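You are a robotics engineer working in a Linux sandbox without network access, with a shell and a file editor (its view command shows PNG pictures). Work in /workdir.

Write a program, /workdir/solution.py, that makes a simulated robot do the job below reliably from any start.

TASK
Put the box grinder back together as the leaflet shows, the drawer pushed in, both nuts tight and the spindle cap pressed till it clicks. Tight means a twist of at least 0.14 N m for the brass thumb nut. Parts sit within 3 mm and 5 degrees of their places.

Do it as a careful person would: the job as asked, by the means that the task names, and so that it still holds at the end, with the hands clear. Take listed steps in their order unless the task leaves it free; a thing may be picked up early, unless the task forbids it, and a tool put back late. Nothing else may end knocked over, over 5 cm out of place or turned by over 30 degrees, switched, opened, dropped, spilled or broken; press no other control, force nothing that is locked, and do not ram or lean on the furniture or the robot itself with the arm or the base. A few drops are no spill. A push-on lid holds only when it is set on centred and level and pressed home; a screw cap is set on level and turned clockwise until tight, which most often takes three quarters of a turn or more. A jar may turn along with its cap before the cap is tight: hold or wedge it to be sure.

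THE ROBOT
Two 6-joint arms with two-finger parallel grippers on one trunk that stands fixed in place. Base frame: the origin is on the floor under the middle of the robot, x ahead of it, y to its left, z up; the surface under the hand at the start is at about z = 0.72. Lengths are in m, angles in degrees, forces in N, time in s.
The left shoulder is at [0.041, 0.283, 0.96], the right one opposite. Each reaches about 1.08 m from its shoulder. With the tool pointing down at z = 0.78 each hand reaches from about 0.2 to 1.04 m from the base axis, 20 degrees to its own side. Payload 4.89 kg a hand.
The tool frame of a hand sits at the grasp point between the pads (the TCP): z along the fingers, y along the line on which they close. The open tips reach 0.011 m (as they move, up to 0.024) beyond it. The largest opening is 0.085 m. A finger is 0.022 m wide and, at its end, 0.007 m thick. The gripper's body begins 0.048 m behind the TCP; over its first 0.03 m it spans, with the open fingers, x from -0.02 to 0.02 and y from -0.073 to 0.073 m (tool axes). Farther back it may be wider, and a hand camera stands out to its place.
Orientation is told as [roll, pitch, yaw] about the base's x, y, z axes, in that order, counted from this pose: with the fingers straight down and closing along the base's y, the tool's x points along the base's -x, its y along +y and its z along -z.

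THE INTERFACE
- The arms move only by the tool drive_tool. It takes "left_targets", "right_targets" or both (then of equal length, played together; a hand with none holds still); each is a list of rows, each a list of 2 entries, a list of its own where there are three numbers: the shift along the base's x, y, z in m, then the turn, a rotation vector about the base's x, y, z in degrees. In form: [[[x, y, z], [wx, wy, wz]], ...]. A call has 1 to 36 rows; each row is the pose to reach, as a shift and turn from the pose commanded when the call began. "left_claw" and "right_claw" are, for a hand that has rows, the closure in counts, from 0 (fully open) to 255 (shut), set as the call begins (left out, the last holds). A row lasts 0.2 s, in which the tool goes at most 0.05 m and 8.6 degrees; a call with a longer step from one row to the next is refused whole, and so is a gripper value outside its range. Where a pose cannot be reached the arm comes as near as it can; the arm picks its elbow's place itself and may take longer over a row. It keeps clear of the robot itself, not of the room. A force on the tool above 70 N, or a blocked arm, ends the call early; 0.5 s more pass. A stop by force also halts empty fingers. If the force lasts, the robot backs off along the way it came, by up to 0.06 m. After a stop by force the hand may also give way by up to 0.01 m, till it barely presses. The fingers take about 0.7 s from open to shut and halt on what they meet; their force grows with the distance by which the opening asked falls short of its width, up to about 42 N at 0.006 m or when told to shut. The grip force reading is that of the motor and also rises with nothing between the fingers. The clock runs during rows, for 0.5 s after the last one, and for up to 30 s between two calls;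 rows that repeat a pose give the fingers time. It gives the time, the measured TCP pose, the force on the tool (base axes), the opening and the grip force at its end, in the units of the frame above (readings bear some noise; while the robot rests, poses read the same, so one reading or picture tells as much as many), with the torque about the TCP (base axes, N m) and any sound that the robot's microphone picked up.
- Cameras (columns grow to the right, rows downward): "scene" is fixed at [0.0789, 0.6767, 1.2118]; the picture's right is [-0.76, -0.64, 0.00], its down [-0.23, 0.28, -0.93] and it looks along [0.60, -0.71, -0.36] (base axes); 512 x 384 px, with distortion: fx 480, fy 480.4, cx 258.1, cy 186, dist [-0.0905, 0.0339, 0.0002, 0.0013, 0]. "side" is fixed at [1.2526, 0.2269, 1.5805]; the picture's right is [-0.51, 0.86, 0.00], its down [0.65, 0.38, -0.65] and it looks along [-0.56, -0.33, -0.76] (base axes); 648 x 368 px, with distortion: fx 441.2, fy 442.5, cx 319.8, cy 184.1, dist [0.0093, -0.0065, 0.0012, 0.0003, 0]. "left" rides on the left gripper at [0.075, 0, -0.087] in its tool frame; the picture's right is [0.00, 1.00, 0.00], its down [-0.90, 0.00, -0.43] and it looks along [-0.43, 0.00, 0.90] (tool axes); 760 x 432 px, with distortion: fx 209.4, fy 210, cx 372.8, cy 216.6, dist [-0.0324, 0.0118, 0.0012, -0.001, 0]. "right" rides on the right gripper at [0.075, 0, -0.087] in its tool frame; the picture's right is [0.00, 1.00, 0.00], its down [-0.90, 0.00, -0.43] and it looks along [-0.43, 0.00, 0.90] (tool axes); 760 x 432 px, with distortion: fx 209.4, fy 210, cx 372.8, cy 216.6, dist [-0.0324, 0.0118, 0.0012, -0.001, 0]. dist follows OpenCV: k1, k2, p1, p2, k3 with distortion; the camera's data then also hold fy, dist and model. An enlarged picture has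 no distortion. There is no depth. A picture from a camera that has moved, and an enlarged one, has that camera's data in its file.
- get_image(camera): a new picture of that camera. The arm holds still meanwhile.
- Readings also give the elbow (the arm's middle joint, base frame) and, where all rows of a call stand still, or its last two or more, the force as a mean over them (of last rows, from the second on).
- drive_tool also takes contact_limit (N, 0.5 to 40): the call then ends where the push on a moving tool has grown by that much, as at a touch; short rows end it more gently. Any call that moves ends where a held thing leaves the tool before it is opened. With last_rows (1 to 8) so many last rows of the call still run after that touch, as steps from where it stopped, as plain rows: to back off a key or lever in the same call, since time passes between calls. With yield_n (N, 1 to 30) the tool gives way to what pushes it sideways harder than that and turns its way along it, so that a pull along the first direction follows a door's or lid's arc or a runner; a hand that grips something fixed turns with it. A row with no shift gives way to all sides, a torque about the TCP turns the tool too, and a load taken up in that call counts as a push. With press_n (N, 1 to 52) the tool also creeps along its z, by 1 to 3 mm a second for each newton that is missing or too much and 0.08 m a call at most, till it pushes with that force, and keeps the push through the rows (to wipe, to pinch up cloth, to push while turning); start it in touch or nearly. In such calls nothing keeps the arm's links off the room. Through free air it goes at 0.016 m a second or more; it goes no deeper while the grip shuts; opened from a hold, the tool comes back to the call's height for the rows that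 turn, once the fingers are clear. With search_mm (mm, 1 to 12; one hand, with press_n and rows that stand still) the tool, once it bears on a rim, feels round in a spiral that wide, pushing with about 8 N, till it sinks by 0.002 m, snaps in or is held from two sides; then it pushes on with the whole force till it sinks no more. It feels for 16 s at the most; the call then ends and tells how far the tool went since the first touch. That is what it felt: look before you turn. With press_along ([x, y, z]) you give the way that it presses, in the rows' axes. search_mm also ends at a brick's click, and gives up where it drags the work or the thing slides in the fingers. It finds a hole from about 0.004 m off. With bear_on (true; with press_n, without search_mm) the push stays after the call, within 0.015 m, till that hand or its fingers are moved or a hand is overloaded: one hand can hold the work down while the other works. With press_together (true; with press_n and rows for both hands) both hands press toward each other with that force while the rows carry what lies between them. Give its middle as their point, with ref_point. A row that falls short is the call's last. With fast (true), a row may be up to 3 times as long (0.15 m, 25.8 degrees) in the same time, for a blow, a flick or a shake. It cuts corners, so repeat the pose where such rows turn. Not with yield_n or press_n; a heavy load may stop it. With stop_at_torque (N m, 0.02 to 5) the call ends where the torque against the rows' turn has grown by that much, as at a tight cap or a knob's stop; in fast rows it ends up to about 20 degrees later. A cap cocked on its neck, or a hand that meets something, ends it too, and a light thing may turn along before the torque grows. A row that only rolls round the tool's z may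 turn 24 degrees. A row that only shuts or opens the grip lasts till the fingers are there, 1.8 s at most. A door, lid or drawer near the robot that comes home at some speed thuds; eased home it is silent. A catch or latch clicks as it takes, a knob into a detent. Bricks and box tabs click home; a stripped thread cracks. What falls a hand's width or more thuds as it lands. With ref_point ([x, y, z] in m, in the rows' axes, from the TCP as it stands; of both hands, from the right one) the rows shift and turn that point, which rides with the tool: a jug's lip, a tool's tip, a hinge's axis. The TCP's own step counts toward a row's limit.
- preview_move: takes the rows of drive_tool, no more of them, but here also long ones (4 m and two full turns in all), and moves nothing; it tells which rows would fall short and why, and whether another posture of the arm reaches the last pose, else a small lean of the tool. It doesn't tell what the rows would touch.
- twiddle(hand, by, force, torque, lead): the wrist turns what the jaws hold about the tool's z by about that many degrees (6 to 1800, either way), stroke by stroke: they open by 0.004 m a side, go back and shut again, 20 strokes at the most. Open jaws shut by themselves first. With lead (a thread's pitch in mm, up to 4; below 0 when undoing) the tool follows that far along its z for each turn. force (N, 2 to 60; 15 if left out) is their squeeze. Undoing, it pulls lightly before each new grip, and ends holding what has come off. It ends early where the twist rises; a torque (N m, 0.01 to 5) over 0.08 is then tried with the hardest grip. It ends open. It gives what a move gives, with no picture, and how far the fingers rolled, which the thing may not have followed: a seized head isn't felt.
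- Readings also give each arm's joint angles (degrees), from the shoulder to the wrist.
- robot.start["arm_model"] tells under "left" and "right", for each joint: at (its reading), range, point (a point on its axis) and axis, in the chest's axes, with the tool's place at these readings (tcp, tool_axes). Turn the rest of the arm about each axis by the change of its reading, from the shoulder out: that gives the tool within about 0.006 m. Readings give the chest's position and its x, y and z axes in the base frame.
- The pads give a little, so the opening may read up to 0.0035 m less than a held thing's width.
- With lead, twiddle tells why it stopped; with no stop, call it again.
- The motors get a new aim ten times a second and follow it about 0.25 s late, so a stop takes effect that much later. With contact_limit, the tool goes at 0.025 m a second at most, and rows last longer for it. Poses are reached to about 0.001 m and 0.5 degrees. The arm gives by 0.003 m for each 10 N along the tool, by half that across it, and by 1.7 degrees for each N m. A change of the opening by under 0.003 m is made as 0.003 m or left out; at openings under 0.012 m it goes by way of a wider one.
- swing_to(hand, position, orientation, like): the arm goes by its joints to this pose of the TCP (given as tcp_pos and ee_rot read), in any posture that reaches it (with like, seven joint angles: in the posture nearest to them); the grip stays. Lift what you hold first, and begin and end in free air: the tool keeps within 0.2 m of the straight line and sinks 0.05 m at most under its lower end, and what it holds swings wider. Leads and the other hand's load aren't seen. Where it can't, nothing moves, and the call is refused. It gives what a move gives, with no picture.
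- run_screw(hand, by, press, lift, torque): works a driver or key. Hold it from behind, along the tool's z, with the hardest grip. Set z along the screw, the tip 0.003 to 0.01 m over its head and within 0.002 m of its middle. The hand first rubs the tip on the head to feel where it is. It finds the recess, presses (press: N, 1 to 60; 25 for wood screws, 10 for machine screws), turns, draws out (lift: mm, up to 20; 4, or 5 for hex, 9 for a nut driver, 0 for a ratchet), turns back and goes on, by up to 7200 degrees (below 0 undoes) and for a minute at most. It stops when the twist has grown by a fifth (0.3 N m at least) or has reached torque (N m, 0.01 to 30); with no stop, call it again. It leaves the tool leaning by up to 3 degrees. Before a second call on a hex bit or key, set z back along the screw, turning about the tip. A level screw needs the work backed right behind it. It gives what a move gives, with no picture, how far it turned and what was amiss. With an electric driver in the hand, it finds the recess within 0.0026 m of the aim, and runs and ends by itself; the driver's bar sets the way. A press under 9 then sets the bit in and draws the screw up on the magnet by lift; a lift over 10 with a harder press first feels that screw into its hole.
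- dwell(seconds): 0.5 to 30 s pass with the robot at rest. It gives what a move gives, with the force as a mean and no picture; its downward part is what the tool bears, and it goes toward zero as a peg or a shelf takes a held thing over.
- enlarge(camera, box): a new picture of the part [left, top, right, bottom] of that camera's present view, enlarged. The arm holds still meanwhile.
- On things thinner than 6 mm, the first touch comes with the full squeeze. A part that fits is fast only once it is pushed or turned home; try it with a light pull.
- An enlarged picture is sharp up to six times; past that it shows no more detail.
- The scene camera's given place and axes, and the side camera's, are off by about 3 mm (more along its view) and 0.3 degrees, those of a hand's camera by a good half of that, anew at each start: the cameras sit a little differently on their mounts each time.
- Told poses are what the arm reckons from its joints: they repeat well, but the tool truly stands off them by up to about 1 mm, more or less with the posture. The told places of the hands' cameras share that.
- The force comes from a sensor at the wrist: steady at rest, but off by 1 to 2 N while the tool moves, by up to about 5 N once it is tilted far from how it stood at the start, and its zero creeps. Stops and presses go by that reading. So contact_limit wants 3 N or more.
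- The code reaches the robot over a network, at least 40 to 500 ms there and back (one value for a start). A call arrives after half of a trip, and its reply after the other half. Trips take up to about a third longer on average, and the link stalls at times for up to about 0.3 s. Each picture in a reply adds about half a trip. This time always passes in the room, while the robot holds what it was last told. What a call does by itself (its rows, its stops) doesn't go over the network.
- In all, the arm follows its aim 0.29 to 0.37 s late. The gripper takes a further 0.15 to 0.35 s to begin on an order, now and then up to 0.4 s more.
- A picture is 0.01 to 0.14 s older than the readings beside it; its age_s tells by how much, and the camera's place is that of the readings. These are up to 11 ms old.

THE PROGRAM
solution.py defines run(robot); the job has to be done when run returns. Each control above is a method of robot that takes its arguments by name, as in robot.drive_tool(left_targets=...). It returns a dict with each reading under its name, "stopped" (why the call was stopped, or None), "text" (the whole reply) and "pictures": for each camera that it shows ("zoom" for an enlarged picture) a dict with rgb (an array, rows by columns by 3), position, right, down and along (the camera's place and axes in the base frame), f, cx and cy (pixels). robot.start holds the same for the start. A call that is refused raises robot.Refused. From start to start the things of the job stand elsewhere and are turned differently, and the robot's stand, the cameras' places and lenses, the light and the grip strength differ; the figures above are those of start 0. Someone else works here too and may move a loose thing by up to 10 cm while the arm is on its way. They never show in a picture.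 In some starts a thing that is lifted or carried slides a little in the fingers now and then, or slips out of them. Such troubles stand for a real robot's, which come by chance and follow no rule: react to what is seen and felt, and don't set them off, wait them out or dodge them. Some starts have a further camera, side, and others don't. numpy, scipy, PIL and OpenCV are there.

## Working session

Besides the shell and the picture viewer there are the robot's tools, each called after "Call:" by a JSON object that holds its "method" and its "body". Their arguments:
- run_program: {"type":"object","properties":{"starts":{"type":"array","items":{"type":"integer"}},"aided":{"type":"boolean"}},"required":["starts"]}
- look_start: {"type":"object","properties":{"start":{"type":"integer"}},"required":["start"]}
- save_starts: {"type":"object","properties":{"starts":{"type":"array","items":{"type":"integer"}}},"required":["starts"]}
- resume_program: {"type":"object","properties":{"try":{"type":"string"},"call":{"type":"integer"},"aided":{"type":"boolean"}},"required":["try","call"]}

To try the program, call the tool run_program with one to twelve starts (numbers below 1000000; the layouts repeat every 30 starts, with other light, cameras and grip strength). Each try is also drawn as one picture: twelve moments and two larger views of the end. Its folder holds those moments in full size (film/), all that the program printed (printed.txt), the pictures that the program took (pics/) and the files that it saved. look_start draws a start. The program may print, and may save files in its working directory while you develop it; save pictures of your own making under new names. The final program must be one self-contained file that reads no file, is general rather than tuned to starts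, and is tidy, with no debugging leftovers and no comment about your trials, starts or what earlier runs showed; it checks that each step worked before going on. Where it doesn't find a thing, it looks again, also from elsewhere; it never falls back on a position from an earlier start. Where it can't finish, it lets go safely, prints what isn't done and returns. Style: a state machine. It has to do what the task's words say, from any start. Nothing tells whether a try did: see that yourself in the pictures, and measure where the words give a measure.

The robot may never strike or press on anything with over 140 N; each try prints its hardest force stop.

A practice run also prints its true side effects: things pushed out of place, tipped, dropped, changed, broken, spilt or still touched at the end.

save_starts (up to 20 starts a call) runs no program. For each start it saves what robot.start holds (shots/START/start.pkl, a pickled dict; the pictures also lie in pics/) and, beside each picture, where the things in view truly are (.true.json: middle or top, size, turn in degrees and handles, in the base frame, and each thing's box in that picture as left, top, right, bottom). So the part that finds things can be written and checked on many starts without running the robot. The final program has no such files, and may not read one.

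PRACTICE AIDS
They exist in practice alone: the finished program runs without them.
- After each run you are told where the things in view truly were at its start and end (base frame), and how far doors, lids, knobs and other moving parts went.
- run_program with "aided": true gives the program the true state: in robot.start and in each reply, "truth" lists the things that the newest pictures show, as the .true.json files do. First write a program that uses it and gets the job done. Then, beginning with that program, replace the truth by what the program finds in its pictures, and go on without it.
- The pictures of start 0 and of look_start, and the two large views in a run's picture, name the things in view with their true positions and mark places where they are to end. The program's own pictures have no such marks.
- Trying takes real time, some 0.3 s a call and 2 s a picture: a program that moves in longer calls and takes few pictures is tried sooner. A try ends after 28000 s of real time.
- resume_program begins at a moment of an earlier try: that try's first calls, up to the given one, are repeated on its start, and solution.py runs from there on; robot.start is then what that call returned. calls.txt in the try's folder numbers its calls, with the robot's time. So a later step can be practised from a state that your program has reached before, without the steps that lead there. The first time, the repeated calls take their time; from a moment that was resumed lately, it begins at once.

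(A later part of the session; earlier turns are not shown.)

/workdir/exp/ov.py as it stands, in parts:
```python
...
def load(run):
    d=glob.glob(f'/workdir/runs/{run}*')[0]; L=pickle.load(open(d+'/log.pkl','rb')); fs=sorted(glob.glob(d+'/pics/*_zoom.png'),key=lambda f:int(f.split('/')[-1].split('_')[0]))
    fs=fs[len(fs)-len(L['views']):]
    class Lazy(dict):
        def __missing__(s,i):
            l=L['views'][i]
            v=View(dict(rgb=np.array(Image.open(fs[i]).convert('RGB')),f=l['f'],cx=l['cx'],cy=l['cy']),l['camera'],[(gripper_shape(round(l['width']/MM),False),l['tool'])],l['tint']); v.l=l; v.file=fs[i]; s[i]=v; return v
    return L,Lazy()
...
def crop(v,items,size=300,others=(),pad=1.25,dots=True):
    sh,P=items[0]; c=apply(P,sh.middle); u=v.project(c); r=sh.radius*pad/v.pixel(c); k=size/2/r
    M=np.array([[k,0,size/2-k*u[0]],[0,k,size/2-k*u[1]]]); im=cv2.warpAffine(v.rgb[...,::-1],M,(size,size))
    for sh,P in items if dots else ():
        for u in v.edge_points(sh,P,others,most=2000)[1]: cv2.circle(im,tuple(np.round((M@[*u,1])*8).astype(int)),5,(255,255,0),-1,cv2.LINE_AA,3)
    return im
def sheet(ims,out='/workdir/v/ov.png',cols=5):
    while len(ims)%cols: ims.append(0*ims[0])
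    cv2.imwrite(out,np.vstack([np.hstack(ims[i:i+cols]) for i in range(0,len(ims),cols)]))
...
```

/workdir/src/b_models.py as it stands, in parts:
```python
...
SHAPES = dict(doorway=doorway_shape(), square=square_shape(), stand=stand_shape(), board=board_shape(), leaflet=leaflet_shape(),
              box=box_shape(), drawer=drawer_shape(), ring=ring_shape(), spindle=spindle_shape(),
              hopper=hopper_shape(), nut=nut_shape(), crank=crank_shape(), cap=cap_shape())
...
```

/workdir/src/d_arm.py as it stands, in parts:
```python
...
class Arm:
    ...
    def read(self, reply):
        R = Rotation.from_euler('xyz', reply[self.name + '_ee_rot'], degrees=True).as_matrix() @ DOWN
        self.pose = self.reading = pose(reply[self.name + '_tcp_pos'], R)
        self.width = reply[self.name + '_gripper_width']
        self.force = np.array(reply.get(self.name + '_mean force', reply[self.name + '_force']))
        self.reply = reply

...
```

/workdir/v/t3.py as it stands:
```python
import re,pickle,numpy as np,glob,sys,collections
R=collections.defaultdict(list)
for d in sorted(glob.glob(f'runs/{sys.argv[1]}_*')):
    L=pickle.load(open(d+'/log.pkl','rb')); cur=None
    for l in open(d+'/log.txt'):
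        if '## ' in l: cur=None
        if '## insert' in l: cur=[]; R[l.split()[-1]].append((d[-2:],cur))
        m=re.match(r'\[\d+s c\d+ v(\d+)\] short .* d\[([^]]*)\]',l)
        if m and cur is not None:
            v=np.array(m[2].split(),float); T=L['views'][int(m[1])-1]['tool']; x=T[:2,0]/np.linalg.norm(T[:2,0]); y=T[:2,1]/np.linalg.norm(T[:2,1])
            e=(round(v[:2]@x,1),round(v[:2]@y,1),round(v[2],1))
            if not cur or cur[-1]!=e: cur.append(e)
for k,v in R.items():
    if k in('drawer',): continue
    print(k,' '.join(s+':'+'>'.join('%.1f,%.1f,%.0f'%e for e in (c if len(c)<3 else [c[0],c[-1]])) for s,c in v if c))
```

```bash
cd /workdir && grep -n -A14 -m1 "## align" runs/028_start71/log.txt | cut -c1-200; cat exp/ov.py; cat src/c_vision.py
```

```text
247:[670s c347 v106] ## align cap
248-[672s c349 v107]   search box 0.55 (796.2 29.2 730.2 y90.0 t0.1)
249-[686s c355 v110]   search box 0.54 (796.1 29.1 730.3 y90.0 t0.1)
250-[698s c359 v112]   refit crank False 0.0 (0.3 0.1 121.3 y-48.1 t0.8)
251-[698s c359 v112] !!  Trouble the crank does not show on the spindle
252-[698s c359 v112] ## recover crank
253-[699s c360 v112] ## choose crank
254-[699s c360 v112] ## align crank
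255-[701s c362 v113]   search box 0.54 (796.0 29.2 730.3 y90.0 t0.1)
256-[715s c368 v116]   search box 0.54 (795.9 29.2 730.1 y89.9 t0.1)
257-[726s c372 v118]   refit crank False 0.0 (0.3 0.1 121.3 y-48.1 t0.8)
258-[726s c372 v118] !!  Trouble the crank does not show on the spindle
259-[726s c372 v118] ## recover crank
260-[727s c373 v118] ## choose crank
261-[727s c373 v118] ## align crank
# offline viewer: python3 exp/ov.py RUN [tag-substring] [kind] -> v/ov.png
import sys,glob,pickle
exec(''.join(open(f).read() for f in sorted(glob.glob('/workdir/src/[a-z]_*.py'))))
from PIL import Image
np.set_printoptions(precision=2,suppress=True,linewidth=170)
def load(run):
    d=glob.glob(f'/workdir/runs/{run}*')[0]; L=pickle.load(open(d+'/log.pkl','rb')); fs=sorted(glob.glob(d+'/pics/*_zoom.png'),key=lambda f:int(f.split('/')[-1].split('_')[0]))
    fs=fs[len(fs)-len(L['views']):]
    class Lazy(dict):
        def __missing__(s,i):
            l=L['views'][i]
            v=View(dict(rgb=np.array(Image.open(fs[i]).convert('RGB')),f=l['f'],cx=l['cx'],cy=l['cy']),l['camera'],[(gripper_shape(round(l['width']/MM),False),l['tool'])],l['tint']); v.l=l; v.file=fs[i]; s[i]=v; return v
    return L,Lazy()
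def world_of(L):
    W=World(); W.board,W.table,W.clutter=L['board'],L['table'],L['clutter']
    for n,T in L['poses'].items(): W[n].pose=T
    return W
def crop(v,items,size=300,others=(),pad=1.25,dots=True):
    sh,P=items[0]; c=apply(P,sh.middle); u=v.project(c); r=sh.radius*pad/v.pixel(c); k=size/2/r
    M=np.array([[k,0,size/2-k*u[0]],[0,k,size/2-k*u[1]]]); im=cv2.warpAffine(v.rgb[...,::-1],M,(size,size))
    for sh,P in items if dots else ():
        for u in v.edge_points(sh,P,others,most=2000)[1]: cv2.circle(im,tuple(np.round((M@[*u,1])*8).astype(int)),5,(255,255,0),-1,cv2.LINE_AA,3)
    return im
def sheet(ims,out='/workdir/v/ov.png',cols=5):
    while len(ims)%cols: ims.append(0*ims[0])
    cv2.imwrite(out,np.vstack([np.hstack(ims[i:i+cols]) for i in range(0,len(ims),cols)]))
if __name__=='__main__':
    L,V=load(sys.argv[1]); tag=sys.argv[2] if len(sys.argv)>2 else ''; kinds=sys.argv[3].split(',') if len(sys.argv)>3 and sys.argv[3] else None
    size=int(sys.argv[4]) if len(sys.argv)>4 else 260; ims=[]
    for t,kind,T,ids,others in L['fits']:
        if tag in t and (not kinds or kind in kinds):
            for i in ids:
                im=crop(V[i],[(SHAPES[kind],T)],size,[(SHAPES[k],P) for k,P in others]); cv2.putText(im,f'{i} {t}',(3,12),0,.42,(0,0,255),1); ims.append(im)
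    print(len(ims)); sheet(ims[-30:],cols=min(len(ims),max(1,1500//size)))


# ---------------------------------------------------------------- pictures

class View:
    """A picture, with the place of its camera and the solids that may stand in its way."""

    def __init__(self, data, camera, solids, tint):
        self.rgb, self.f, self.centre = data['rgb'], data['f'], np.array([data['cx'], data['cy']])
        self.camera, self.solids, self.tint = camera, solids, tint
        self.size = np.array(self.rgb.shape[1::-1])

    def log(self):
        return cv2.GaussianBlur(np.log(self.rgb.astype(np.float32) + 12), (0, 0), .8)

    @property
    def eye(self):
        return self.camera[:3, 3]

    def project(self, points):
        q = (points - self.eye) @ self.camera[:3, :3]
        return q[..., :2] / np.maximum(q[..., 2:], 1e-3) * self.f + self.centre

    def on_plane(self, uv, height):
        way = np.concatenate([(uv - self.centre) / self.f, np.ones_like(uv[..., :1])], -1) @ self.camera[:3, :3].T
        return self.eye + way * (height - self.eye[2]) / np.minimum(way[..., 2:], -1e-3)

    def pixel(self, point):
        """The size of a pixel at a point."""
        return abs((point - self.eye) @ self.camera[:3, 2]) / self.f

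    def within(self, uv, margin=3):
        return ((uv > margin) & (uv < self.size - 1 - margin)).all(-1)

    def sees(self, points, others=()):
        seen = self.within(self.project(points))
        for shape, T in (*self.solids, *others):
            seen[seen] = ~shape.hides(apply(inv(T), points[seen]), apply(inv(T), self.eye))
        return seen

    def edge_points(self, shape, T, others=(), most=500):
        """The points of a shape's edges that show here, their pixels, and the edges' normals in the picture."""
        points, tangents = shape.edges(apply(inv(T), self.eye), most)
        points, tangents = apply(T, points), tangents @ T[:3, :3].T
        seen = self.sees(points, others)
        points, tangents = points[seen], tangents[seen]
        uv = self.project(points)
        return points, uv, unit(self.project(points + 1e-4 * tangents) - uv)[:, ::-1] * [1, -1]

    def find_edges(self, uv, normals, reach):
        """How far along its normal the likeliest edge lies from each pixel, and how clear it is (0 to 1)."""
        steps = np.arange(-reach - 1.5, reach + 1.6, .5)
        across = uv[:, None] + steps[:, None] * normals[:, None]
        profile = sum(sample(self.log, across + k * normals[:, None, ::-1] * [1, -1]) for k in (-2, 0, 2)) / 3
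        slope = np.linalg.norm(profile[:, 2:] - profile[:, :-2], axis=2)
        peak = (slope[:, 1:-1] >= slope[:, 2:]) & (slope[:, 1:-1] > slope[:, :-2])
        merit = peak * np.minimum(slope[:, 1:-1], .25) * np.exp(-2 * (steps[2:-2] / reach) ** 2)
        i, j = np.arange(len(uv)), merit.argmax(1)
        a, b, c = slope[i, j], slope[i, j + 1], slope[i, j + 2]
        offset = steps[j + 2] + .25 * (a - c) / np.minimum(a - 2 * b + c, -1e-6)
        return np.clip(offset, -reach, reach), np.clip((b - .02) / .08, 0, 1) * peak[i, j]

    def uncovered(self, others):
        """1 where the picture shows neither the gripper nor these solids."""
        mask = np.ones(self.size[::-1], np.float32)
        pieces = [(np.array(list(itertools.product(*block.T))), T) for shape, T in self.solids for block in shape.blocks]
        for corners, T in pieces + [(shape.hull, T) for shape, T in others]:
            corners = apply(T, corners)
            corners = corners[(corners - self.eye) @ self.camera[:3, 2] > .005]
            if len(corners):
                cv2.fillConvexPoly(mask, cv2.convexHull(self.project(corners).astype(np.int32)), 0)
        return cv2.erode(mask, np.ones((7, 7)))

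    def likeness(self, logs):
        """How much each of these pixel values looks like each material (0 to 1)."""
        colour = (chroma(logs) - self.tint)[..., None, :]
        return np.exp(-.5 * (((colour - COLOURS[:, :3]) / COLOURS[:, 3:]) ** 2).sum(-1))

    def looks_pale(self, logs):
        return (self.likeness(logs)[..., WHITE] > .15) | (logs[..., 2] > self.tint[2] - self.tint[1] + .4)


def chroma(logs):
    return np.stack([logs[..., 0] - logs[..., 1], logs[..., 1] - logs[..., 2], logs[..., 1]], -1)


def tint_of(views):
    """The colour that the work board has in these pictures, judged by the wooden table."""
    colour = np.vstack([chroma(view.log[::5, ::5]).reshape(-1, 3) for view in views])
    wood = np.array([.24, .38, 0])
    for spread in (.15, .08, .05):
        wood = np.median(colour[np.linalg.norm(colour[:, :2] - wood[:2], axis=1) < spread], 0)
    return (wood - [.19, .30, .28]).astype(np.float32)


def edge_maps(logs):
    """For eight directions of an edge's normal, how clearly such an edge shows at or next to each pixel."""
    gx, gy = (cv2.Sobel(logs, cv2.CV_32F, *d, scale=.25) for d in ((1, 0), (0, 1)))
    slopes = [np.linalg.norm(gx * np.cos(a) + gy * np.sin(a), axis=2) for a in np.arange(8, dtype=np.float32) * np.pi / 8]
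    maps = [np.clip((slopes[k] - slopes[k - 4] - .02) / .15, 0, 1) * (slopes[k] > 2 * slopes[k - 4]) for k in range(8)]
    return np.stack([.5 * cv2.GaussianBlur(cv2.dilate(m, np.ones((3, 3))), (0, 0), 1) + .5 * cv2.blur(m, (2, 2)) for m in maps], -1)


def edge_bins(normals):
    return np.round(np.arctan2(normals[:, 1], normals[:, 0]) * 8 / np.pi).astype(int) % 8


def sample(image, uv):
    uv = uv.astype(np.float32)
    return cv2.remap(image, uv[..., 0], uv[..., 1], cv2.INTER_LINEAR, borderMode=cv2.BORDER_REPLICATE)


def fit(shape, T, views, doubt, reach, others=(), axes=np.eye(3), wobble=.3):
    """Move a shape till its edges lie on those in the pictures.
    doubt: how far off T may be, along and about the axes (mm, degrees); reach: the same for its edges (mm);
    wobble: how far each camera may stand off its told place (mm)."""
    total = np.zeros(6 + 3 * len(views))
    firmness = np.array([*doubt] + [wobble] * 3 * len(views), float) ** -2
    for k in range(6):
        rows, gaps, clear, scales = [], [], [], []
        pivot = apply(T, shape.middle)
        for i, view in enumerate(views):
            shift = total[6 + 3 * i:9 + 3 * i] * MM
            points, uv, normals = view.edge_points(shape, shifted(T, shift), others)
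            if len(points) < 6:
                continue
            pixels = max(3, min(40, reach * MM / view.pixel(pivot)) * .62 ** k)
            gap, weight = view.find_edges(uv, normals, pixels)
            slope = np.stack([((view.project(points + 1e-2 * MM * e) - uv) * normals).sum(1) / 1e-2 for e in (X, Y, Z)], 1)
            row = np.zeros((len(points), len(total)))
            row[:, :3] = slope @ axes
            row[:, 3:6] = np.radians(np.cross((points - pivot - shift) / MM, slope)) @ axes
            row[:, 6 + 3 * i:9 + 3 * i] = slope
            rows.append(row)
            gaps.append(gap)
            clear.append(weight)
            scales.append(np.full(len(gap), pixels / 3.5))
        if not rows:
            break
        J, gap, clear, scale = np.vstack(rows), np.hstack(gaps), np.hstack(clear), np.hstack(scales)
        step = np.zeros(len(total))
        for _ in range(6):
            weight = clear / (1 + ((gap - J @ step) / scale) ** 2) / (6 * scale ** 2)
            step = np.linalg.solve(J.T @ (J * weight[:, None]) + np.diag(firmness), J.T @ (weight * gap) - firmness * total)
        total += step
        T = shifted(turned(T, turn(axes @ step[3:6]), pivot), axes @ step[:3] * MM)
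    return T


def edge_support(shape, T, view, others=()):
    """For each point of a shape's edges that the picture should show, how clearly it does (0 to 1)."""
    _, uv, normals = view.edge_points(shape, T, others)
    if len(uv) < 6:
        return np.zeros(0)
    slack = max(1.2, np.clip(shape.radius / 60, .3 * MM, .8 * MM) / view.pixel(apply(T, shape.middle)))
    gap, clear = view.find_edges(uv, normals, 2.5 * slack)
    return np.sqrt(clear) * np.exp(-.5 * (gap / slack) ** 2)


def agreement(shape, T, views, others=()):
    """The share of a shape's edges that show in the pictures."""
    support = np.hstack([[]] + [edge_support(shape, T, view, others) for view in views])
    return float(support.mean()) if len(support) > 25 else 0.0


def true_mount(view, tool, width):
    """Where a hand's camera sits in the tool frame, judged by the finger pads in its picture."""
    shape = pads_shape(width)
    points, _, normals = view.edge_points(shape, tool)
    shifts = np.mgrid[-12:13, -12:13, -12:13:2].reshape(3, -1).T * MM / 2
    u, v = np.clip(view.project(points + shifts[:, None]) + .5, 0, view.size - 1).astype(int).transpose(2, 0, 1)
    score = edge_maps(cv2.GaussianBlur(view.log, (0, 0), 1))[v, u, edge_bins(normals)].mean(1)
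    seen = fit(shape, shifted(tool, shifts[score.argmax()]), [view], (2, 2, 2, .12, .12, .12), 1.2, wobble=.001)
    return inv(seen) @ view.camera
```

```bash
cd /workdir && grep -n -B12 -A40 -m1 "## insert hopper" runs/028_start75/log.txt | cut -c1-200
```

```text
82-[212s c124 v50]   refit box True 0.92 d[-0.15  0.04  0.14] r[ 0.07 -0.06  0.06]
83-[212s c125 v51]   refit spindle True 0.86 (0.3 0.2 57.8 y-15.2 t0.2)
84-[212s c125 v51] placed spindle (0.3 0.2 57.8 y-15.2 t0.2)
85-[212s c125 v51] ## choose spindle
86-[218s c129 v53]   search hopper 1.12 (777.4 336.8 729.0 y1.3 t0.1)
87-[218s c129 v53] ## pick hopper
88-[218s c129 v53]   pick left 0 c0.0 lean 0 tilt 0 (777.4 336.8 729.1 y1.3 t0.1)
89-[221s c131 v54]   refit hopper True 0.96 d[ 0.05  0.05 -0.15] r[0.1  0.   0.07]
90-[228s c135 v54] ## carry hopper
91-[228s c136 v55]   grip hopper [0.96, 0.96] d[-0.12 -0.09 -0.05] r[ 0.13 -0.11  0.04] w16.8
92-[228s c136 v55]   place seat (0.0 0.0 77.3 y45.0 t0.0) c0.0
93-[232s c138 v56]   refit box True 0.93 d[0.29 0.33 0.01] r[0.   0.04 0.05]
94:[234s c139 v56] ## insert hopper
95-[234s c140 v57]   refit box True 0.95 d[-0.2  -0.21 -0.04] r[ 0.01  0.   -0.03]
96-[234s c141 v58]   grip hopper [0.95, 0.95] d[ 0.1  -0.02 -0.  ] r[0.05 0.13 0.06] w16.8
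97-[241s c143 v58]     drive_tool {'contact_limit': 4} | stopped in row 19 (left hand): touch
98-[241s c143 v58] short hopper d[ 0.4   0.21 17.97] r[-0.05  0.05  0.04] [ 0.  -0.7  1.2]
99-[244s c145 v58]     drive_tool {'contact_limit': 4} | stopped in row 5 (left hand): touch
100-[244s c145 v58] short hopper d[-0.4  -0.79 17.87] r[-0.05  0.05  0.04] [-0.4 -0.5  0.5]
101-[247s c147 v58]     drive_tool {'contact_limit': 4} | stopped in row 5 (left hand): touch
102-[247s c147 v58] short hopper d[ 0.89  0.64 17.97] r[ 0.28 -0.33  0.04] [ 0.  -1.4  0.7]
103-[249s c149 v58]     drive_tool {'contact_limit': 4} | stopped in row 4 (left hand): touch
104-[249s c149 v58] short hopper d[-0.6   0.21 17.87] r[-0.05  0.05  0.04] [-0.2 -0.3  0.5]
105-[252s c151 v58]     drive_tool {'contact_limit': 4} | stopped in row 5 (left hand): touch
106-[252s c151 v58] short hopper d[ 0.2  -0.49 17.57] r[-0.05  0.05  0.04] [-0.1 -0.5  0.7]
107-[255s c153 v58]     drive_tool {'contact_limit': 4} | stopped in row 5 (left hand): touch
108-[255s c153 v58] short hopper d[-0.1   0.51 17.87] r[-0.05  0.05  0.04] [-0.1 -0.7  0.7]
109-[257s c155 v58]     drive_tool {'contact_limit': 4} | stopped in row 4 (left hand): touch
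110-[257s c155 v58] short hopper d[ 0.   -0.69 17.77] r[-0.05  0.05  0.04] [ 0.1 -0.5  0.6]
111-[267s c156 v58]     drive_tool {'press_n': 8, 'search_mm': 3} | the left tool went since the first touch: [0.0017, -0.0005, -0.0074] / stopped in row 2 (left hand): it sank and bears again, or is 
112-[267s c156 v58] short hopper d[ 1.76 -1.31 10.47] r[-0.18 -0.1   0.34] [-0.59 -0.45  6.74]
113-[267s c156 v58] short hopper d[ 1.76 -1.31 10.47] r[-0.18 -0.1   0.34] [-0.59 -0.45  6.74]
114-[268s c157 v58]     drive_tool {'contact_limit': 4} | stopped in row 4 (left hand): touch
115-[268s c157 v58] short hopper d[ 2.   -1.3  10.37] r[-0.16 -0.24  0.24] [-0.3 -0.9  1.2]
116-[273s c158 v58]     drive_tool {'press_n': 12, 'search_mm': 3} | the left tool went since the first touch: [-0.0014, -0.0001, -0.0148] / stopped in row 2 (left hand): it sank and bears again, or i
117-[273s c158 v58] short hopper d[ 0.8  -1.2  -4.23] r[-0.16 -0.24  0.24] [-0.53 -0.15  6.14]
118-[273s c158 v58] short hopper d[ 0.8  -1.2  -4.23] r[-0.16 -0.24  0.24] [-0.53 -0.15  6.14]
119-[276s c160 v58] ## verify hopper
120-[276s c161 v59]   refit box True 0.85 d[ 0.11 -0.38 -0.04] r[-0.07 -0.08 -0.02]
121-[276s c162 v60]   refit hopper True 0.57 (0.8 -1.0 73.2 y44.7 t0.3)
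122-[279s c164 v61]   search box 0.68 (654.7 120.7 729.4 y7.1 t0.7)
123-[288s c170 v64]   search box 0.68 (654.8 120.7 729.5 y7.1 t0.6)
124-[294s c174 v66]   refit hopper False 0.0 (0.8 -1.0 73.2 y44.7 t0.3)
125-[294s c174 v66] !!  Trouble the hopper does not show on the box
126-[294s c174 v66] ## recover hopper
127-[296s c175 v66] ## choose hopper
128-[296s c175 v66]   search hopper -1.00 (656.0 119.3 729.4 y0.0 t0.0)
129-[296s c175 v66]   cand hopper [] 
130-[313s c194 v78]   cand hopper [0.01, -1.0, -1.0, -1.0] (863.4 435.4 718.9 y100.9 t3.9)
131-[313s c194 v78]   cand hopper [0.01, -1.0, -1.0, -1.0] (863.4 435.4 718.9 y100.9 t3.9)
132-[328s c199 v80]   search hopper -0.08 (841.3 434.3 719.3 y3.4 t6.5)
133-[334s c203 v82]   search hopper -1.00 (1040.0 431.6 724.7 y0.0 t0.0)
134-[344s c206 v83]   search hopper -1.00 (1076.0 -20.4 724.7 y0.0 t0.0)
```

```bash
cd /workdir && grep -n -E "##|!!|pick |place |TRUE|stopped in row .*force on the tool passed|short" runs/028_start72/log.txt | cut -c1-170 | sed -n 1,135p
```

```text
1:[0s c0 v0] ## survey 
16:[62s c29 v18] ## choose 
17:[62s c29 v18] ## pick box
18:[62s c29 v18]   pick left 6 c0.0 lean 0 tilt 0 (766.5 151.2 729.6 y-89.3 t0.0)
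20:[74s c35 v19] ## carry box
22:[74s c36 v20]   place rest (545.0 260.8 720.6 y-89.3 t0.0) c12.2
23:[79s c37 v20] ## set_down box
25:[82s c40 v21]       TRUE grinder box [544. 262. 766.] -89.0 0
27:[84s c42 v22] ## choose box
29:[93s c47 v24] ## pick drawer
30:[93s c47 v24]   pick right 1 c0.0 lean 0 tilt 0 (679.9 -27.2 728.9 y81.9 t0.1)
32:[104s c53 v25] ## carry drawer
34:[104s c54 v26]   place seat (0.0 -57.5 9.8 y0.0 t0.0) c0.0
36:[114s c58 v27] ## insert drawer
39:[116s c61 v29]       TRUE grinder box [549. 263. 766.] -90.0 0
41:[119s c63 v29]       TRUE grinder box [553. 263. 766.] -90.0 0
42:[119s c63 v29] short drawer d[-50.14  -0.42   1.9 ] r[-0.13 -0.07  0.03] [-1.6  0.3 -0.8]
44:[122s c65 v29] short drawer d[-49.74  -1.62   1.1 ] r[-0.13 -0.07  0.03] [-1.   0.  -0.5]
46:[126s c67 v29] short drawer d[-49.96   0.18   1.33] r[-0.13 -0.17  0.03] [-1.1  0.  -0.7]
48:[129s c69 v29] short drawer d[-49.36  -0.92   0.43] r[-0.13 -0.17  0.03] [-1.   0.5 -1.2]
50:[132s c71 v29] short drawer d[-50.16  -0.75   2.03] r[-0.13 -0.17 -0.07] [-1.2  0.  -0.3]
52:[135s c73 v29] short drawer d[-49.76  -1.95   0.83] r[-0.13 -0.17 -0.07] [-1.3  0.  -0.4]
54:[138s c75 v29] short drawer d[-49.94   0.98   1.5 ] r[-0.13 -0.07  0.03] [-1.1  0.1 -0.6]
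55:[138s c75 v29] !!  Trouble the drawer does not go in
56:[138s c75 v29] ## recover drawer
57:[141s c76 v29] ## carry drawer
59:[141s c77 v30]   place seat (0.0 -57.5 9.8 y0.0 t0.0) c0.0
62:[150s c82 v32]     drive_tool {} | right hand out of reach, approached as far as the arm can: row 17 (row 17: the arm would meet the other arm; short by 0.009 m and 6.
63:[150s c82 v32] !!  Trouble the right arm was stopped on its way: stopped in row 18 (left hand): the force on the tool passed its limit at 78 N (the readings are from a
64:[150s c82 v32] ## recover drawer
65:[150s c82 v32] ## carry drawer
67:[150s c83 v33]   place seat (0.0 -57.5 9.8 y0.0 t0.0) c0.0
70:[163s c90 v36]     drive_tool {} | the right wrist leant on something, up to 42 N / stops so far: 2, the hardest at 106 N / stopped in row 3 (right hand): the force on
71:[163s c90 v36] !!  Trouble the right arm was stopped on its way: stopped in row 3 (right hand): the force on the tool passed its limit at 106 N (the readings are from 
72:[163s c90 v36] ## recover drawer
73:[163s c90 v36] ## carry drawer
75:[163s c91 v37]   place rest (473.8 5.1 720.6 y120.0 t0.0) c0.0
76:[167s c92 v37] ## set_down drawer
78:[174s c97 v38] ## choose drawer
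80:[185s c102 v40] ## pick drawer
81:[185s c102 v40]   pick left 0 c0.0 lean 0 tilt 0 (470.2 4.7 720.0 y119.4 t0.1)
83:[198s c108 v41] ## carry drawer
85:[198s c109 v42]   place seat (0.0 -57.5 9.8 y0.0 t0.0) c0.0
91:[220s c121 v48] !!  Trouble the box was no longer where it had been
92:[220s c121 v48] ## recover drawer
93:[220s c121 v48] ## carry drawer
95:[220s c122 v49]   place seat (0.0 -57.5 9.8 y0.0 t0.0) c0.0
97:[226s c125 v50] ## insert drawer
100:[233s c130 v52] short drawer d[-38.76  -0.12  -0.06] r[-0.13 -0.1  -0.04] [-0.1  0.3  0.3]
101:[237s c131 v52] short drawer d[-0.53 -0.42 -0.2 ] r[-0.13 -0.   -0.04] [-0.2  0.7 -0.6]
102:[240s c133 v52] ## fasten drawer
103:[248s c136 v52]       TRUE grounds drawer [527. 263. 752.] -90.0 0
105:[250s c137 v52]       TRUE grounds drawer [531. 263. 752.] -90.0 0
107:[255s c140 v52] ## verify drawer
112:[260s c146 v56] ## choose drawer
114:[270s c150 v58] ## pick ring
115:[270s c150 v58]   pick left 0 c0.2 lean 0 tilt 0 (642.6 131.5 729.0 y-77.6 t0.1)
117:[281s c156 v59] ## carry ring
119:[281s c157 v60]   place seat (0.0 0.0 67.0 y0.0 t0.0) c0.0
121:[286s c160 v61] ## insert ring
125:[290s c164 v63] short ring d[ 0.14 -0.75 10.33] r[ 0.08 -0.09  0.  ] [-0.1 -0.2 -0.1]
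127:[293s c166 v63] short ring d[ 0.44 -0.65 10.43] r[ 0.08 -0.09  0.  ] [-0.2 -0.1  0.8]
129:[296s c168 v63] short ring d[-0.08 -0.67 10.23] r[-0.12  0.27  0.  ] [-0.2  0.4  0.3]
131:[298s c170 v63] short ring d[ 0.49  0.07 10.23] r[-0.21 -0.16  0.  ] [-0.2 -0.1  0. ]
133:[301s c172 v63] short ring d[-0.99 -0.22 10.33] r[0.13 0.13 0.  ] [ 0.  -0.1  0.2]
135:[304s c174 v63] short ring d[ 1.21 -0.62 10.43] r[0.13 0.13 0.  ] [ 0.4 -0.2 -0.1]
137:[306s c176 v63] short ring d[-0.69 -0.32 10.23] r[0.13 0.13 0.  ] [ 0.1 -0.1  0.1]
139:[310s c177 v63] short ring d[-0.06 -0.45 -0.17] r[ 0.08 -0.09  0.  ] [-1.31  0.2   5.16]
140:[310s c177 v63] short ring d[-0.06 -0.45 -0.17] r[ 0.08 -0.09  0.  ] [-1.31  0.2   5.16]
141:[313s c179 v63] ## verify ring
145:[313s c181 v65] ## choose ring
147:[328s c187 v67] ## pick spindle
148:[328s c187 v67]   pick left 272 c3.1 lean 105 tilt 8 (927.5 224.6 734.7 y171.4 t97.3)
150:[341s c193 v68] ## carry spindle
152:[341s c194 v69]   place rest (544.5 5.8 734.1 y0.0 t97.4) c0.0
153:[349s c196 v69] ## set_down spindle
156:[357s c201 v70] ## choose spindle
158:[366s c205 v72] ## pick spindle
159:[366s c205 v72]   pick left 519 c4.4 lean 53 tilt 44 (545.6 5.6 733.1 y180.0 t97.0)
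161:[382s c211 v73] ## carry spindle
163:[382s c212 v74]   place seat (0.0 0.0 58.0 y90.0 t0.0) c0.0
165:[390s c215 v75] ## insert spindle
168:[396s c219 v77] short spindle d[-0.35  0.13  0.01] r[ 0.06  0.05 -0.03] [-4.2  0.1  7.1]
169:[399s c221 v77] ## verify spindle
173:[399s c223 v79] ## choose spindle
175:[405s c227 v81] ## pick hopper
176:[405s c227 v81]   pick left 0 c0.0 lean 0 tilt 0 (825.7 324.7 729.3 y0.1 t0.1)
178:[415s c233 v82] ## carry hopper
180:[415s c234 v83]   place seat (0.0 0.0 77.3 y45.0 t0.0) c0.0
182:[418s c235 v83] !!  Trouble the hopper has slipped out of the fingers
183:[418s c235 v83] ## recover hopper
184:[420s c236 v83] ## choose hopper
189:[433s c248 v89] ## pick hopper
190:[433s c248 v89]   pick left 0 c0.0 lean 0 tilt 0 (736.3 263.2 729.1 y-27.7 t0.0)
192:[443s c254 v90] ## carry hopper
194:[443s c255 v91]   place seat (0.0 0.0 77.3 y45.0 t0.0) c0.0
196:[450s c258 v92] ## insert hopper
200:[458s c262 v94] short hopper d[ 0.65 -0.22 10.12] r[-0.   -0.01 -0.13] [-0.1  0.3 -1. ]
202:[460s c264 v94] short hopper d[-0.08  0.15 10.72] r[ 0.07 -0.08  0.37] [-0.4  0.5  0.3]
204:[465s c266 v94] short hopper d[-0.11 -0.52  0.72] r[-0.   -0.16 -0.13] [ 0.1 -0.2  0.5]
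205:[468s c268 v94] ## verify hopper
209:[468s c270 v96] ## choose hopper
211:[476s c275 v98] ## pick first nut
212:[476s c275 v98]   pick right 0 c0.0 lean 0 tilt 0 (635.0 -218.3 728.6 y11.8 t0.1)
214:[487s c281 v99] ## carry first nut
216:[487s c282 v100]   place seat (48.0 48.0 81.5 y105.0 t0.0) c0.0
218:[493s c285 v101] ## insert first nut
222:[498s c289 v103] short first nut d[-0.05  0.19  5.66] r[0.19 0.14 0.12] [-0.1 -0.7  1. ]
223:[498s c289 v103] ## fasten first nut
231:[550s c305 v103]       TRUE brass thumb nut [601. 214. 811.] -20.0 0
232:[550s c305 v103]       TRUE brass thumb nut [ 868. -224.  736.] -68.0 0
243:[596s c321 v103] ## verify first nut
248:[605s c328 v107] ## choose first nut
250:[615s c333 v109] ## pick second nut
251:[615s c333 v109]   pick right 0 c0.0 lean 0 tilt 0 (868.2 -224.2 729.0 y7.7 t0.0)
253:[626s c339 v110] ## carry second nut
255:[626s c340 v111]   place seat (-48.0 -48.0 81.5 y165.0 t0.0) c0.0
257:[633s c343 v112] ## insert second nut
260:[636s c347 v114] !!  Refused row 1 steps farther than a row can; nothing moved
261:[636s c347 v114] ## recover second nut
262:[637s c348 v114] ## carry second nut
264:[637s c349 v115]   place seat (-48.0 -48.0 81.5 y165.0 t0.0) c0.0
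266:[642s c352 v116] ## insert second nut
269:[645s c356 v118] !!  Refused row 1 steps farther than a row can; nothing moved
270:[645s c356 v118] ## recover second nut
271:[646s c357 v118] ## carry second nut
273:[646s c358 v119]   place seat (-48.0 -48.0 81.5 y165.0 t0.0) c0.0
275:[650s c361 v120] ## insert second nut
278:[653s c365 v122] !!  Refused row 1 steps farther than a row can; nothing moved
279:[653s c365 v122] ## recover second nut
280:[654s c366 v122] ## carry second nut
282:[654s c367 v123]   place rest (532.2 5.8 720.6 y30.0 t0.0) c0.0
283:[658s c368 v123] ## set_down second nut
285:[666s c373 v124] ## choose second nut
287:[676s c378 v126] ## pick second nut
```

View /workdir/runs/028_start72/film.png

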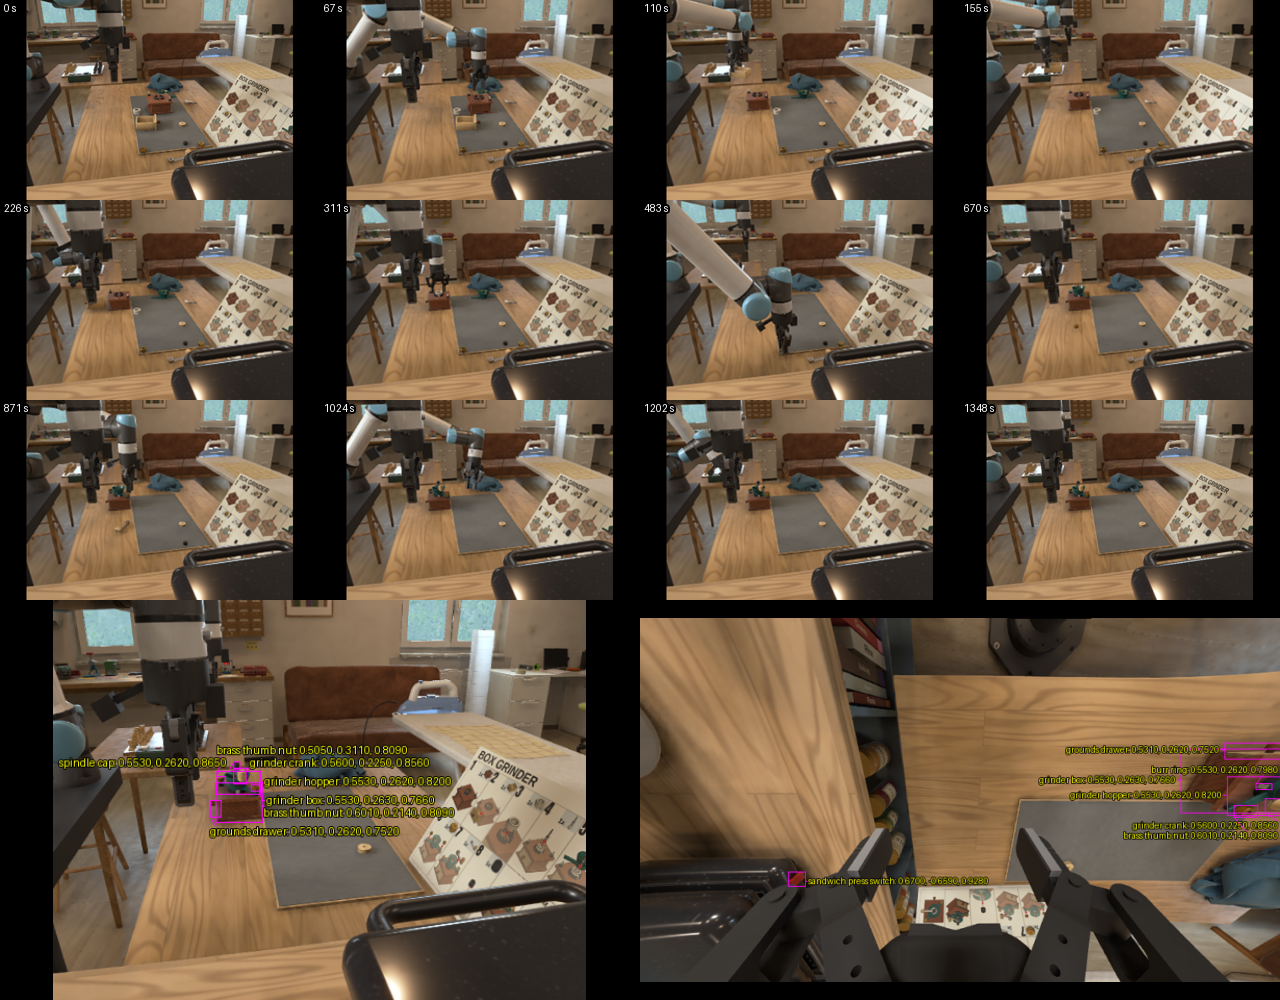

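```bash
cd /workdir && sed -n 24,70p runs/028_start72/log.txt | cut -c1-330; sed -n 255,261p runs/028_start72/log.txt | cut -c1-200; sed -n '345,348p' runs/028_start72/calls.txt | cut -c1-700
```

```text
[79s c38 v21]   grip box [0.54, 0.86] d[ 5.46 -0.26  4.35] r[0.25 4.24 0.  ] w55.9
[82s c40 v21]       TRUE grinder box [544. 262. 766.] -89.0 0
[84s c42 v22]   refit box True 0.57 d[-0.42 -0.16 -0.4 ] r[0.04 0.23 0.17]
[84s c42 v22] ## choose box
[93s c47 v24]   search drawer 1.00 (679.9 -27.2 729.0 y81.9 t0.2)
[93s c47 v24] ## pick drawer
[93s c47 v24]   pick right 1 c0.0 lean 0 tilt 0 (679.9 -27.2 728.9 y81.9 t0.1)
[96s c49 v25]   refit drawer True 0.84 d[-0.28 -0.15  0.1 ] r[-0.07  0.21  0.06]
[104s c53 v25] ## carry drawer
[104s c54 v26]   grip drawer [0.79, 0.79] d[ 0.21 -0.07  0.47] r[0.07 0.58 0.28] w70.8
[104s c54 v26]   place seat (0.0 -57.5 9.8 y0.0 t0.0) c0.0
[111s c57 v27]   refit box True 0.67 d[ 1.03  0.04 -0.11] r[-0.13 -1.48 -0.34]
[114s c58 v27] ## insert drawer
[114s c59 v28]   refit box True 0.68 d[ 0.14 -0.05 -0.02] r[-0.01 -0.06  0.18]
[114s c60 v29]   grip drawer [0.71, 0.69] d[-0.1  -0.03  0.02] r[ 0.17 -0.15  0.09] w70.8
[116s c61 v29]       TRUE grinder box [549. 263. 766.] -90.0 0
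[119s c63 v29]     drive_tool {'contact_limit': 4.5, 'yield_n': 2} | stopped in row 7 (right hand): touch
[119s c63 v29]       TRUE grinder box [553. 263. 766.] -90.0 0
[119s c63 v29] short drawer d[-50.14  -0.42   1.9 ] r[-0.13 -0.07  0.03] [-1.6  0.3 -0.8]
[122s c65 v29]     drive_tool {'contact_limit': 4.5, 'yield_n': 2} | stopped in row 7 (right hand): touch
[122s c65 v29] short drawer d[-49.74  -1.62   1.1 ] r[-0.13 -0.07  0.03] [-1.   0.  -0.5]
[126s c67 v29]     drive_tool {'contact_limit': 4.5, 'yield_n': 2} | stopped in row 7 (right hand): touch
[126s c67 v29] short drawer d[-49.96   0.18   1.33] r[-0.13 -0.17  0.03] [-1.1  0.  -0.7]
[129s c69 v29]     drive_tool {'contact_limit': 4.5, 'yield_n': 2} | stopped in row 7 (right hand): touch
[129s c69 v29] short drawer d[-49.36  -0.92   0.43] r[-0.13 -0.17  0.03] [-1.   0.5 -1.2]
[132s c71 v29]     drive_tool {'contact_limit': 4.5, 'yield_n': 2} | stopped in row 7 (right hand): touch
[132s c71 v29] short drawer d[-50.16  -0.75   2.03] r[-0.13 -0.17 -0.07] [-1.2  0.  -0.3]
[135s c73 v29]     drive_tool {'contact_limit': 4.5, 'yield_n': 2} | stopped in row 6 (right hand): touch
[135s c73 v29] short drawer d[-49.76  -1.95   0.83] r[-0.13 -0.17 -0.07] [-1.3  0.  -0.4]
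[138s c75 v29]     drive_tool {'contact_limit': 4.5, 'yield_n': 2} | stopped in row 6 (right hand): touch
[138s c75 v29] short drawer d[-49.94   0.98   1.5 ] r[-0.13 -0.07  0.03] [-1.1  0.1 -0.6]
[138s c75 v29] !!  Trouble the drawer does not go in
[138s c75 v29] ## recover drawer
[141s c76 v29] ## carry drawer
[141s c77 v30]   grip drawer [0.67, 0.67] d[-0.06  0.06  0.19] r[ 0.22 -0.63 -0.02] w70.8
[141s c77 v30]   place seat (0.0 -57.5 9.8 y0.0 t0.0) c0.0
[144s c79 v31]   refit box False 0.3 d[0. 0. 0.] r[0. 0. 0.]
[146s c81 v32]   refit box False 0.3 d[0. 0. 0.] r[0. 0. 0.]
[150s c82 v32]     drive_tool {} | right hand out of reach, approached as far as the arm can: row 17 (row 17: the arm would meet the other arm; short by 0.009 m and 6.0 degrees) / stops so far: 1, the hardest at 78 N / stopped in row 18 (left hand): the force on the tool passed its limit at 78 N (the readings are from after the 
[150s c82 v32] !!  Trouble the right arm was stopped on its way: stopped in row 18 (left hand): the force on the tool passed its limit at 78 N (the readings are from after the stop) (hand on the other arm); the commanded pose is now the measured one
[150s c82 v32] ## recover drawer
[150s c82 v32] ## carry drawer
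[150s c83 v33]   grip drawer [0.52, 0.79] d[-2.53 -0.15  3.42] r[ 0.18 -4.76 -0.09] w70.8
[150s c83 v33]   place seat (0.0 -57.5 9.8 y0.0 t0.0) c0.0
[155s c85 v34]   refit box False 0.38 d[0. 0. 0.] r[0. 0. 0.]
[157s c87 v35]   refit box False 0.43 d[0. 0. 0.] r[0. 0. 0.]
[163s c90 v36]     drive_tool {} | the right wrist leant on something, up to 42 N / stops so far: 2, the hardest at 106 N / stopped in row 3 (right hand): the force on the tool passed its limit at 106 N (the readings are from after the stop) (hand on the other arm)
[626s c340 v111]   place seat (-48.0 -48.0 81.5 y165.0 t0.0) c0.0
[631s c342 v112]   refit box True 0.77 d[-0.35  0.21 -0.05] r[-0.16  0.22 -0.1 ]
[633s c343 v112] ## insert second nut
[633s c344 v113]   refit box True 0.82 d[-0.45 -0.08 -0.04] r[-0.01  0.   -0.06]
[633s c345 v114]   grip second nut [0.93, 0.93] d[-0.1  0.   0.1] r[ 0.01 -0.19  0.  ] w21.1
[636s c347 v114] !!  Refused row 1 steps farther than a row can; nothing moved
[636s c347 v114] ## recover second nut
345 633.1 s enlarge
346 634.3 s drive_tool
347 635.9 s drive_tool
348 637.0 s drive_tool
```

```bash
cd /workdir && python3 exp/ov.py 028_start72 '' drawer,box 300 >/dev/null; cat > v/q.py <<'EOF'
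import sys; sys.argv=['x']
exec(open('exp/ov.py').read().split("if __name__")[0])
L,V=load('028_start72'); ims=[]
for t,kind,T,ids,others in L['fits']:
    if ids and 25<=ids[0]<=32:
        for i in ids:
            im=crop(V[i],[(SHAPES[kind],T)],370,[(SHAPES[k],P) for k,P in others]); cv2.putText(im,f'{i} {t}',(3,12),0,.42,(0,0,255),1); ims.append(im)
sheet(ims,cols=4)
EOF
python3 v/q.py
```

```text
(no output)
```

View /workdir/v/ov.png

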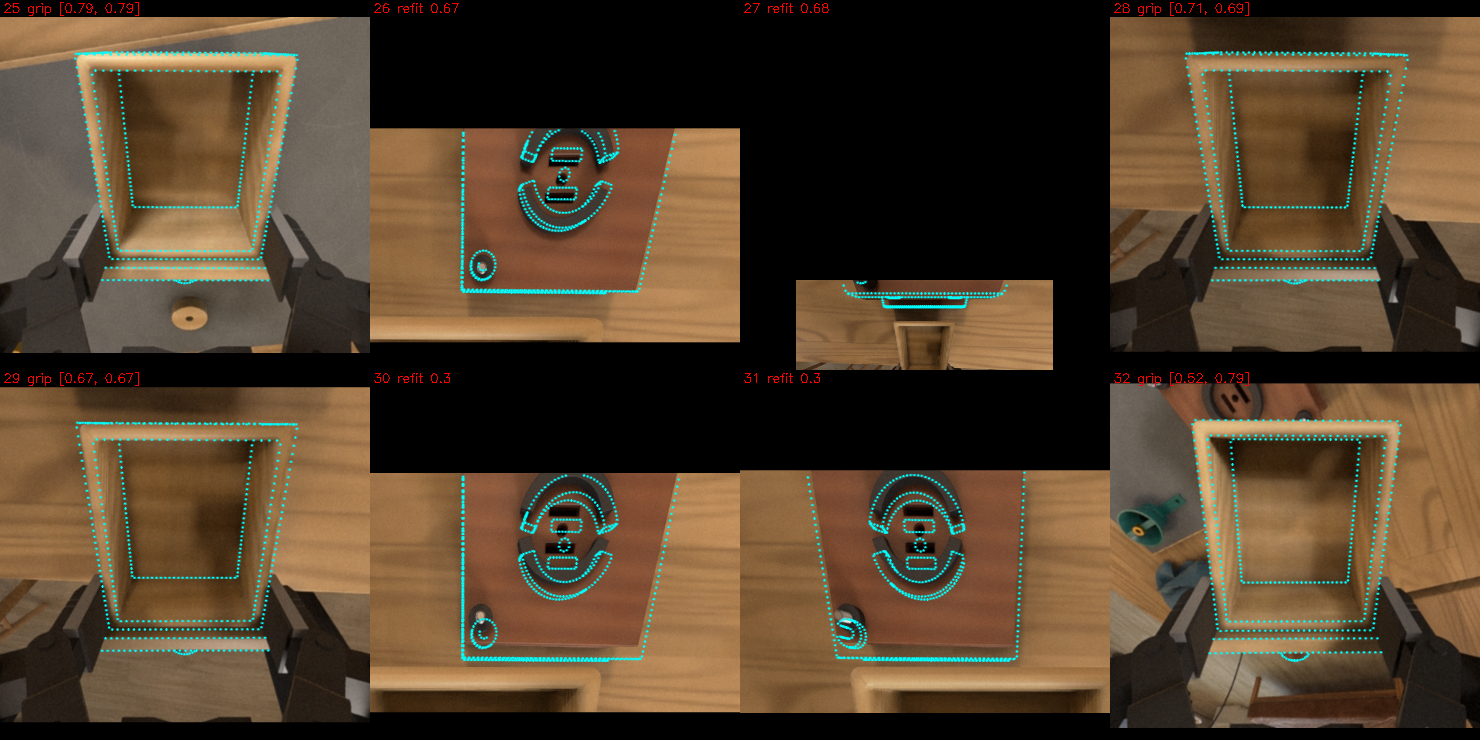

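```bash
cd /workdir && grep -n -B3 -A16 -m1 "no way to take hold" runs/028_start73/log.txt | cut -c1-200; python3 v/t3.py 028; for s in 61 63 66 70 71 72 73 74 75 80; do echo $s $(awk '/## insert/{if(k)printf "%s:%d ",k,n; k=$NF;n=0} /touch/&&/contact_limit.: 4}/{n++} /search_mm/{n+=100} /## (fasten|verify)/{if(k)printf "%s:%d ",k,n;k=""}' runs/028_start$s/log.txt); done
```

```text
229-[632s c329 v108]   cand cap [0.85, 0.24, 0.19, -1.0] (956.5 -368.3 729.3 y0.0 t0.6)
230-[642s c333 v110]   search cap 0.62 (956.6 -367.9 740.2 y-81.2 t179.7)
231-[642s c333 v110] ## pick cap
232:[642s c333 v110] !!  Trouble there is no way to take hold of the cap
233-[642s c333 v110] ## recover cap
234-[646s c334 v110] ## choose cap
235-[654s c338 v112]   search cap 0.37 (956.9 -367.8 740.5 y-81.2 t179.7)
236-[660s c342 v114]   search cap 0.94 (957.0 -367.6 728.7 y-0.0 t0.8)
237-[660s c342 v114]   search cap 0.13 (1054.6 -240.0 725.9 y104.2 t87.6)
238-[660s c342 v114]   cand cap [0.94, 0.13] (957.0 -367.6 728.7 y-0.0 t0.8)
239-[671s c346 v116]   search cap 0.51 (956.9 -368.1 739.8 y-81.2 t179.8)
240-[689s c365 v128]   cand cap [0.86, 0.33, 0.15, 0.08] (956.9 -368.0 740.5 y-81.2 t177.2)
241-[705s c370 v130]   search cap 0.47 (956.8 -368.0 740.5 y-81.2 t179.8)
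242-[725s c389 v142]   cand cap [1.06] (956.5 -368.3 727.3 y-0.0 t1.3)
243-[738s c394 v144]   search cap 0.51 (956.6 -368.1 740.3 y-81.2 t179.7)
244-[757s c413 v156]   cand cap [0.92, 0.26, 0.22, 0.18] (956.7 -368.1 727.4 y-0.0 t1.2)
245-[773s c418 v158]   search cap 0.70 (956.7 -367.8 740.4 y-81.2 t179.7)
246-[773s c418 v158] ## pick cap
247-[773s c418 v158] !!  Trouble there is no way to take hold of the cap
248-[773s c418 v158] ## recover cap
ring 61:-0.5,0.1,0 63:-1.0,-0.6,0 66:-0.8,0.2,0 70:-0.3,0.4,-0 71:-0.9,-0.2,10>-0.3,0.3,1 72:-0.8,-0.1,10>-0.4,-0.2,-0 73:-0.8,-0.0,11>-0.6,0.4,1 74:-0.4,-0.5,11>-0.6,0.8,1 75:-0.7,0.3,0 80:-0.9,0.5,10>-0.1,-0.4,0
spindle 61:-0.1,-0.2,1 63:-0.7,-0.2,-0 66:-0.2,0.2,-0 70:-0.9,-0.1,7>-0.8,-0.1,0 71:-0.4,-0.3,-0 72:0.3,0.1,0 73:-0.7,-0.0,-0 74:-0.3,-0.0,-0 75:-0.4,0.2,-0 80:0.6,-0.5,7>-0.5,-0.2,-1
hopper 61:-0.5,-0.5,10>0.7,0.6,0 63:-0.1,-0.2,0 66:-0.3,-0.4,0 70:0.4,-0.4,0 71:-0.5,0.2,0 72:-0.6,0.3,10>-0.3,-0.4,1 73:0.3,0.4,0 74:-0.8,-0.1,10>0.7,0.2,0 75:-0.4,-0.2,18>0.5,-1.4,-4 80:-0.5,-0.1,0
nut 61:-0.0,0.2,11>1.2,0.8,6 61:-0.0,0.0,6 63:0.4,0.0,6 63:-0.4,0.2,6 66:0.0,0.2,6 66:0.1,-0.3,6 70:-0.1,0.2,6 70:-0.0,-0.4,6 71:0.1,-0.0,5 71:-0.1,0.2,5 72:-0.0,0.2,6 72:0.2,-0.1,6 73:-0.1,-0.2,5 73:-0.4,-0.1,10>0.5,-0.4,6 74:-0.4,0.3,6 74:0.3,-0.3,6 80:-0.2,-0.3,6 80:0.7,-0.1,6
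crank 61:-0.5,0.5,-0 63:-0.2,0.4,14>0.3,-0.3,0 66:-0.9,0.6,13>-0.2,0.4,-1 70:-0.2,-0.1,0 71:-0.2,-0.1,14>-0.5,-0.6,-1 72:0.1,0.0,-0 73:-0.0,0.2,0 74:-0.2,0.1,15>0.5,0.3,1 80:-0.3,0.2,0
cap 61:-0.0,-0.3,1 63:0.0,0.4,1 66:0.2,-0.2,8>0.3,0.7,1 70:-0.0,-0.2,9>-0.8,-0.4,1 71:-0.1,0.7,8>-1.0,0.3,1 72:-0.5,0.2,1 73:-0.6,-0.2,0 74:-0.5,0.0,9>-2.3,0.1,1 80:-0.5,-0.1,9>-1.6,-1.2,1
61 drawer:0 ring:0 spindle:1 hopper:3 nut:4 nut:1 crank:0 crank:0 cap:1
63 drawer:0 ring:0 spindle:0 hopper:0 nut:1 nut:1 crank:2 cap:1
66 drawer:0 ring:0 spindle:0 hopper:1 nut:1 nut:1 crank:0 crank:107 cap:5
70 drawer:0 ring:0 ring:0 spindle:107 hopper:0 nut:1 nut:1 crank:0 cap:107
71 drawer:0 ring:4 spindle:0 hopper:0 nut:1 nut:1 crank:107 cap:5
72 drawer:0 drawer:0 ring:107 spindle:0 hopper:3 nut:1 nut:0 nut:0 nut:0 nut:1 crank:0 cap:0
73 drawer:0 ring:4 spindle:0 hopper:0 nut:1 nut:2 crank:0 cap:0
74 drawer:0 ring:3 spindle:0 hopper:2 nut:1 nut:1 crank:107 cap:107
75 drawer:0 ring:0 spindle:0 hopper:208
80 drawer:0 ring:107 spindle:4 hopper:0 nut:1 nut:1 crank:0 crank:1 cap:107
```

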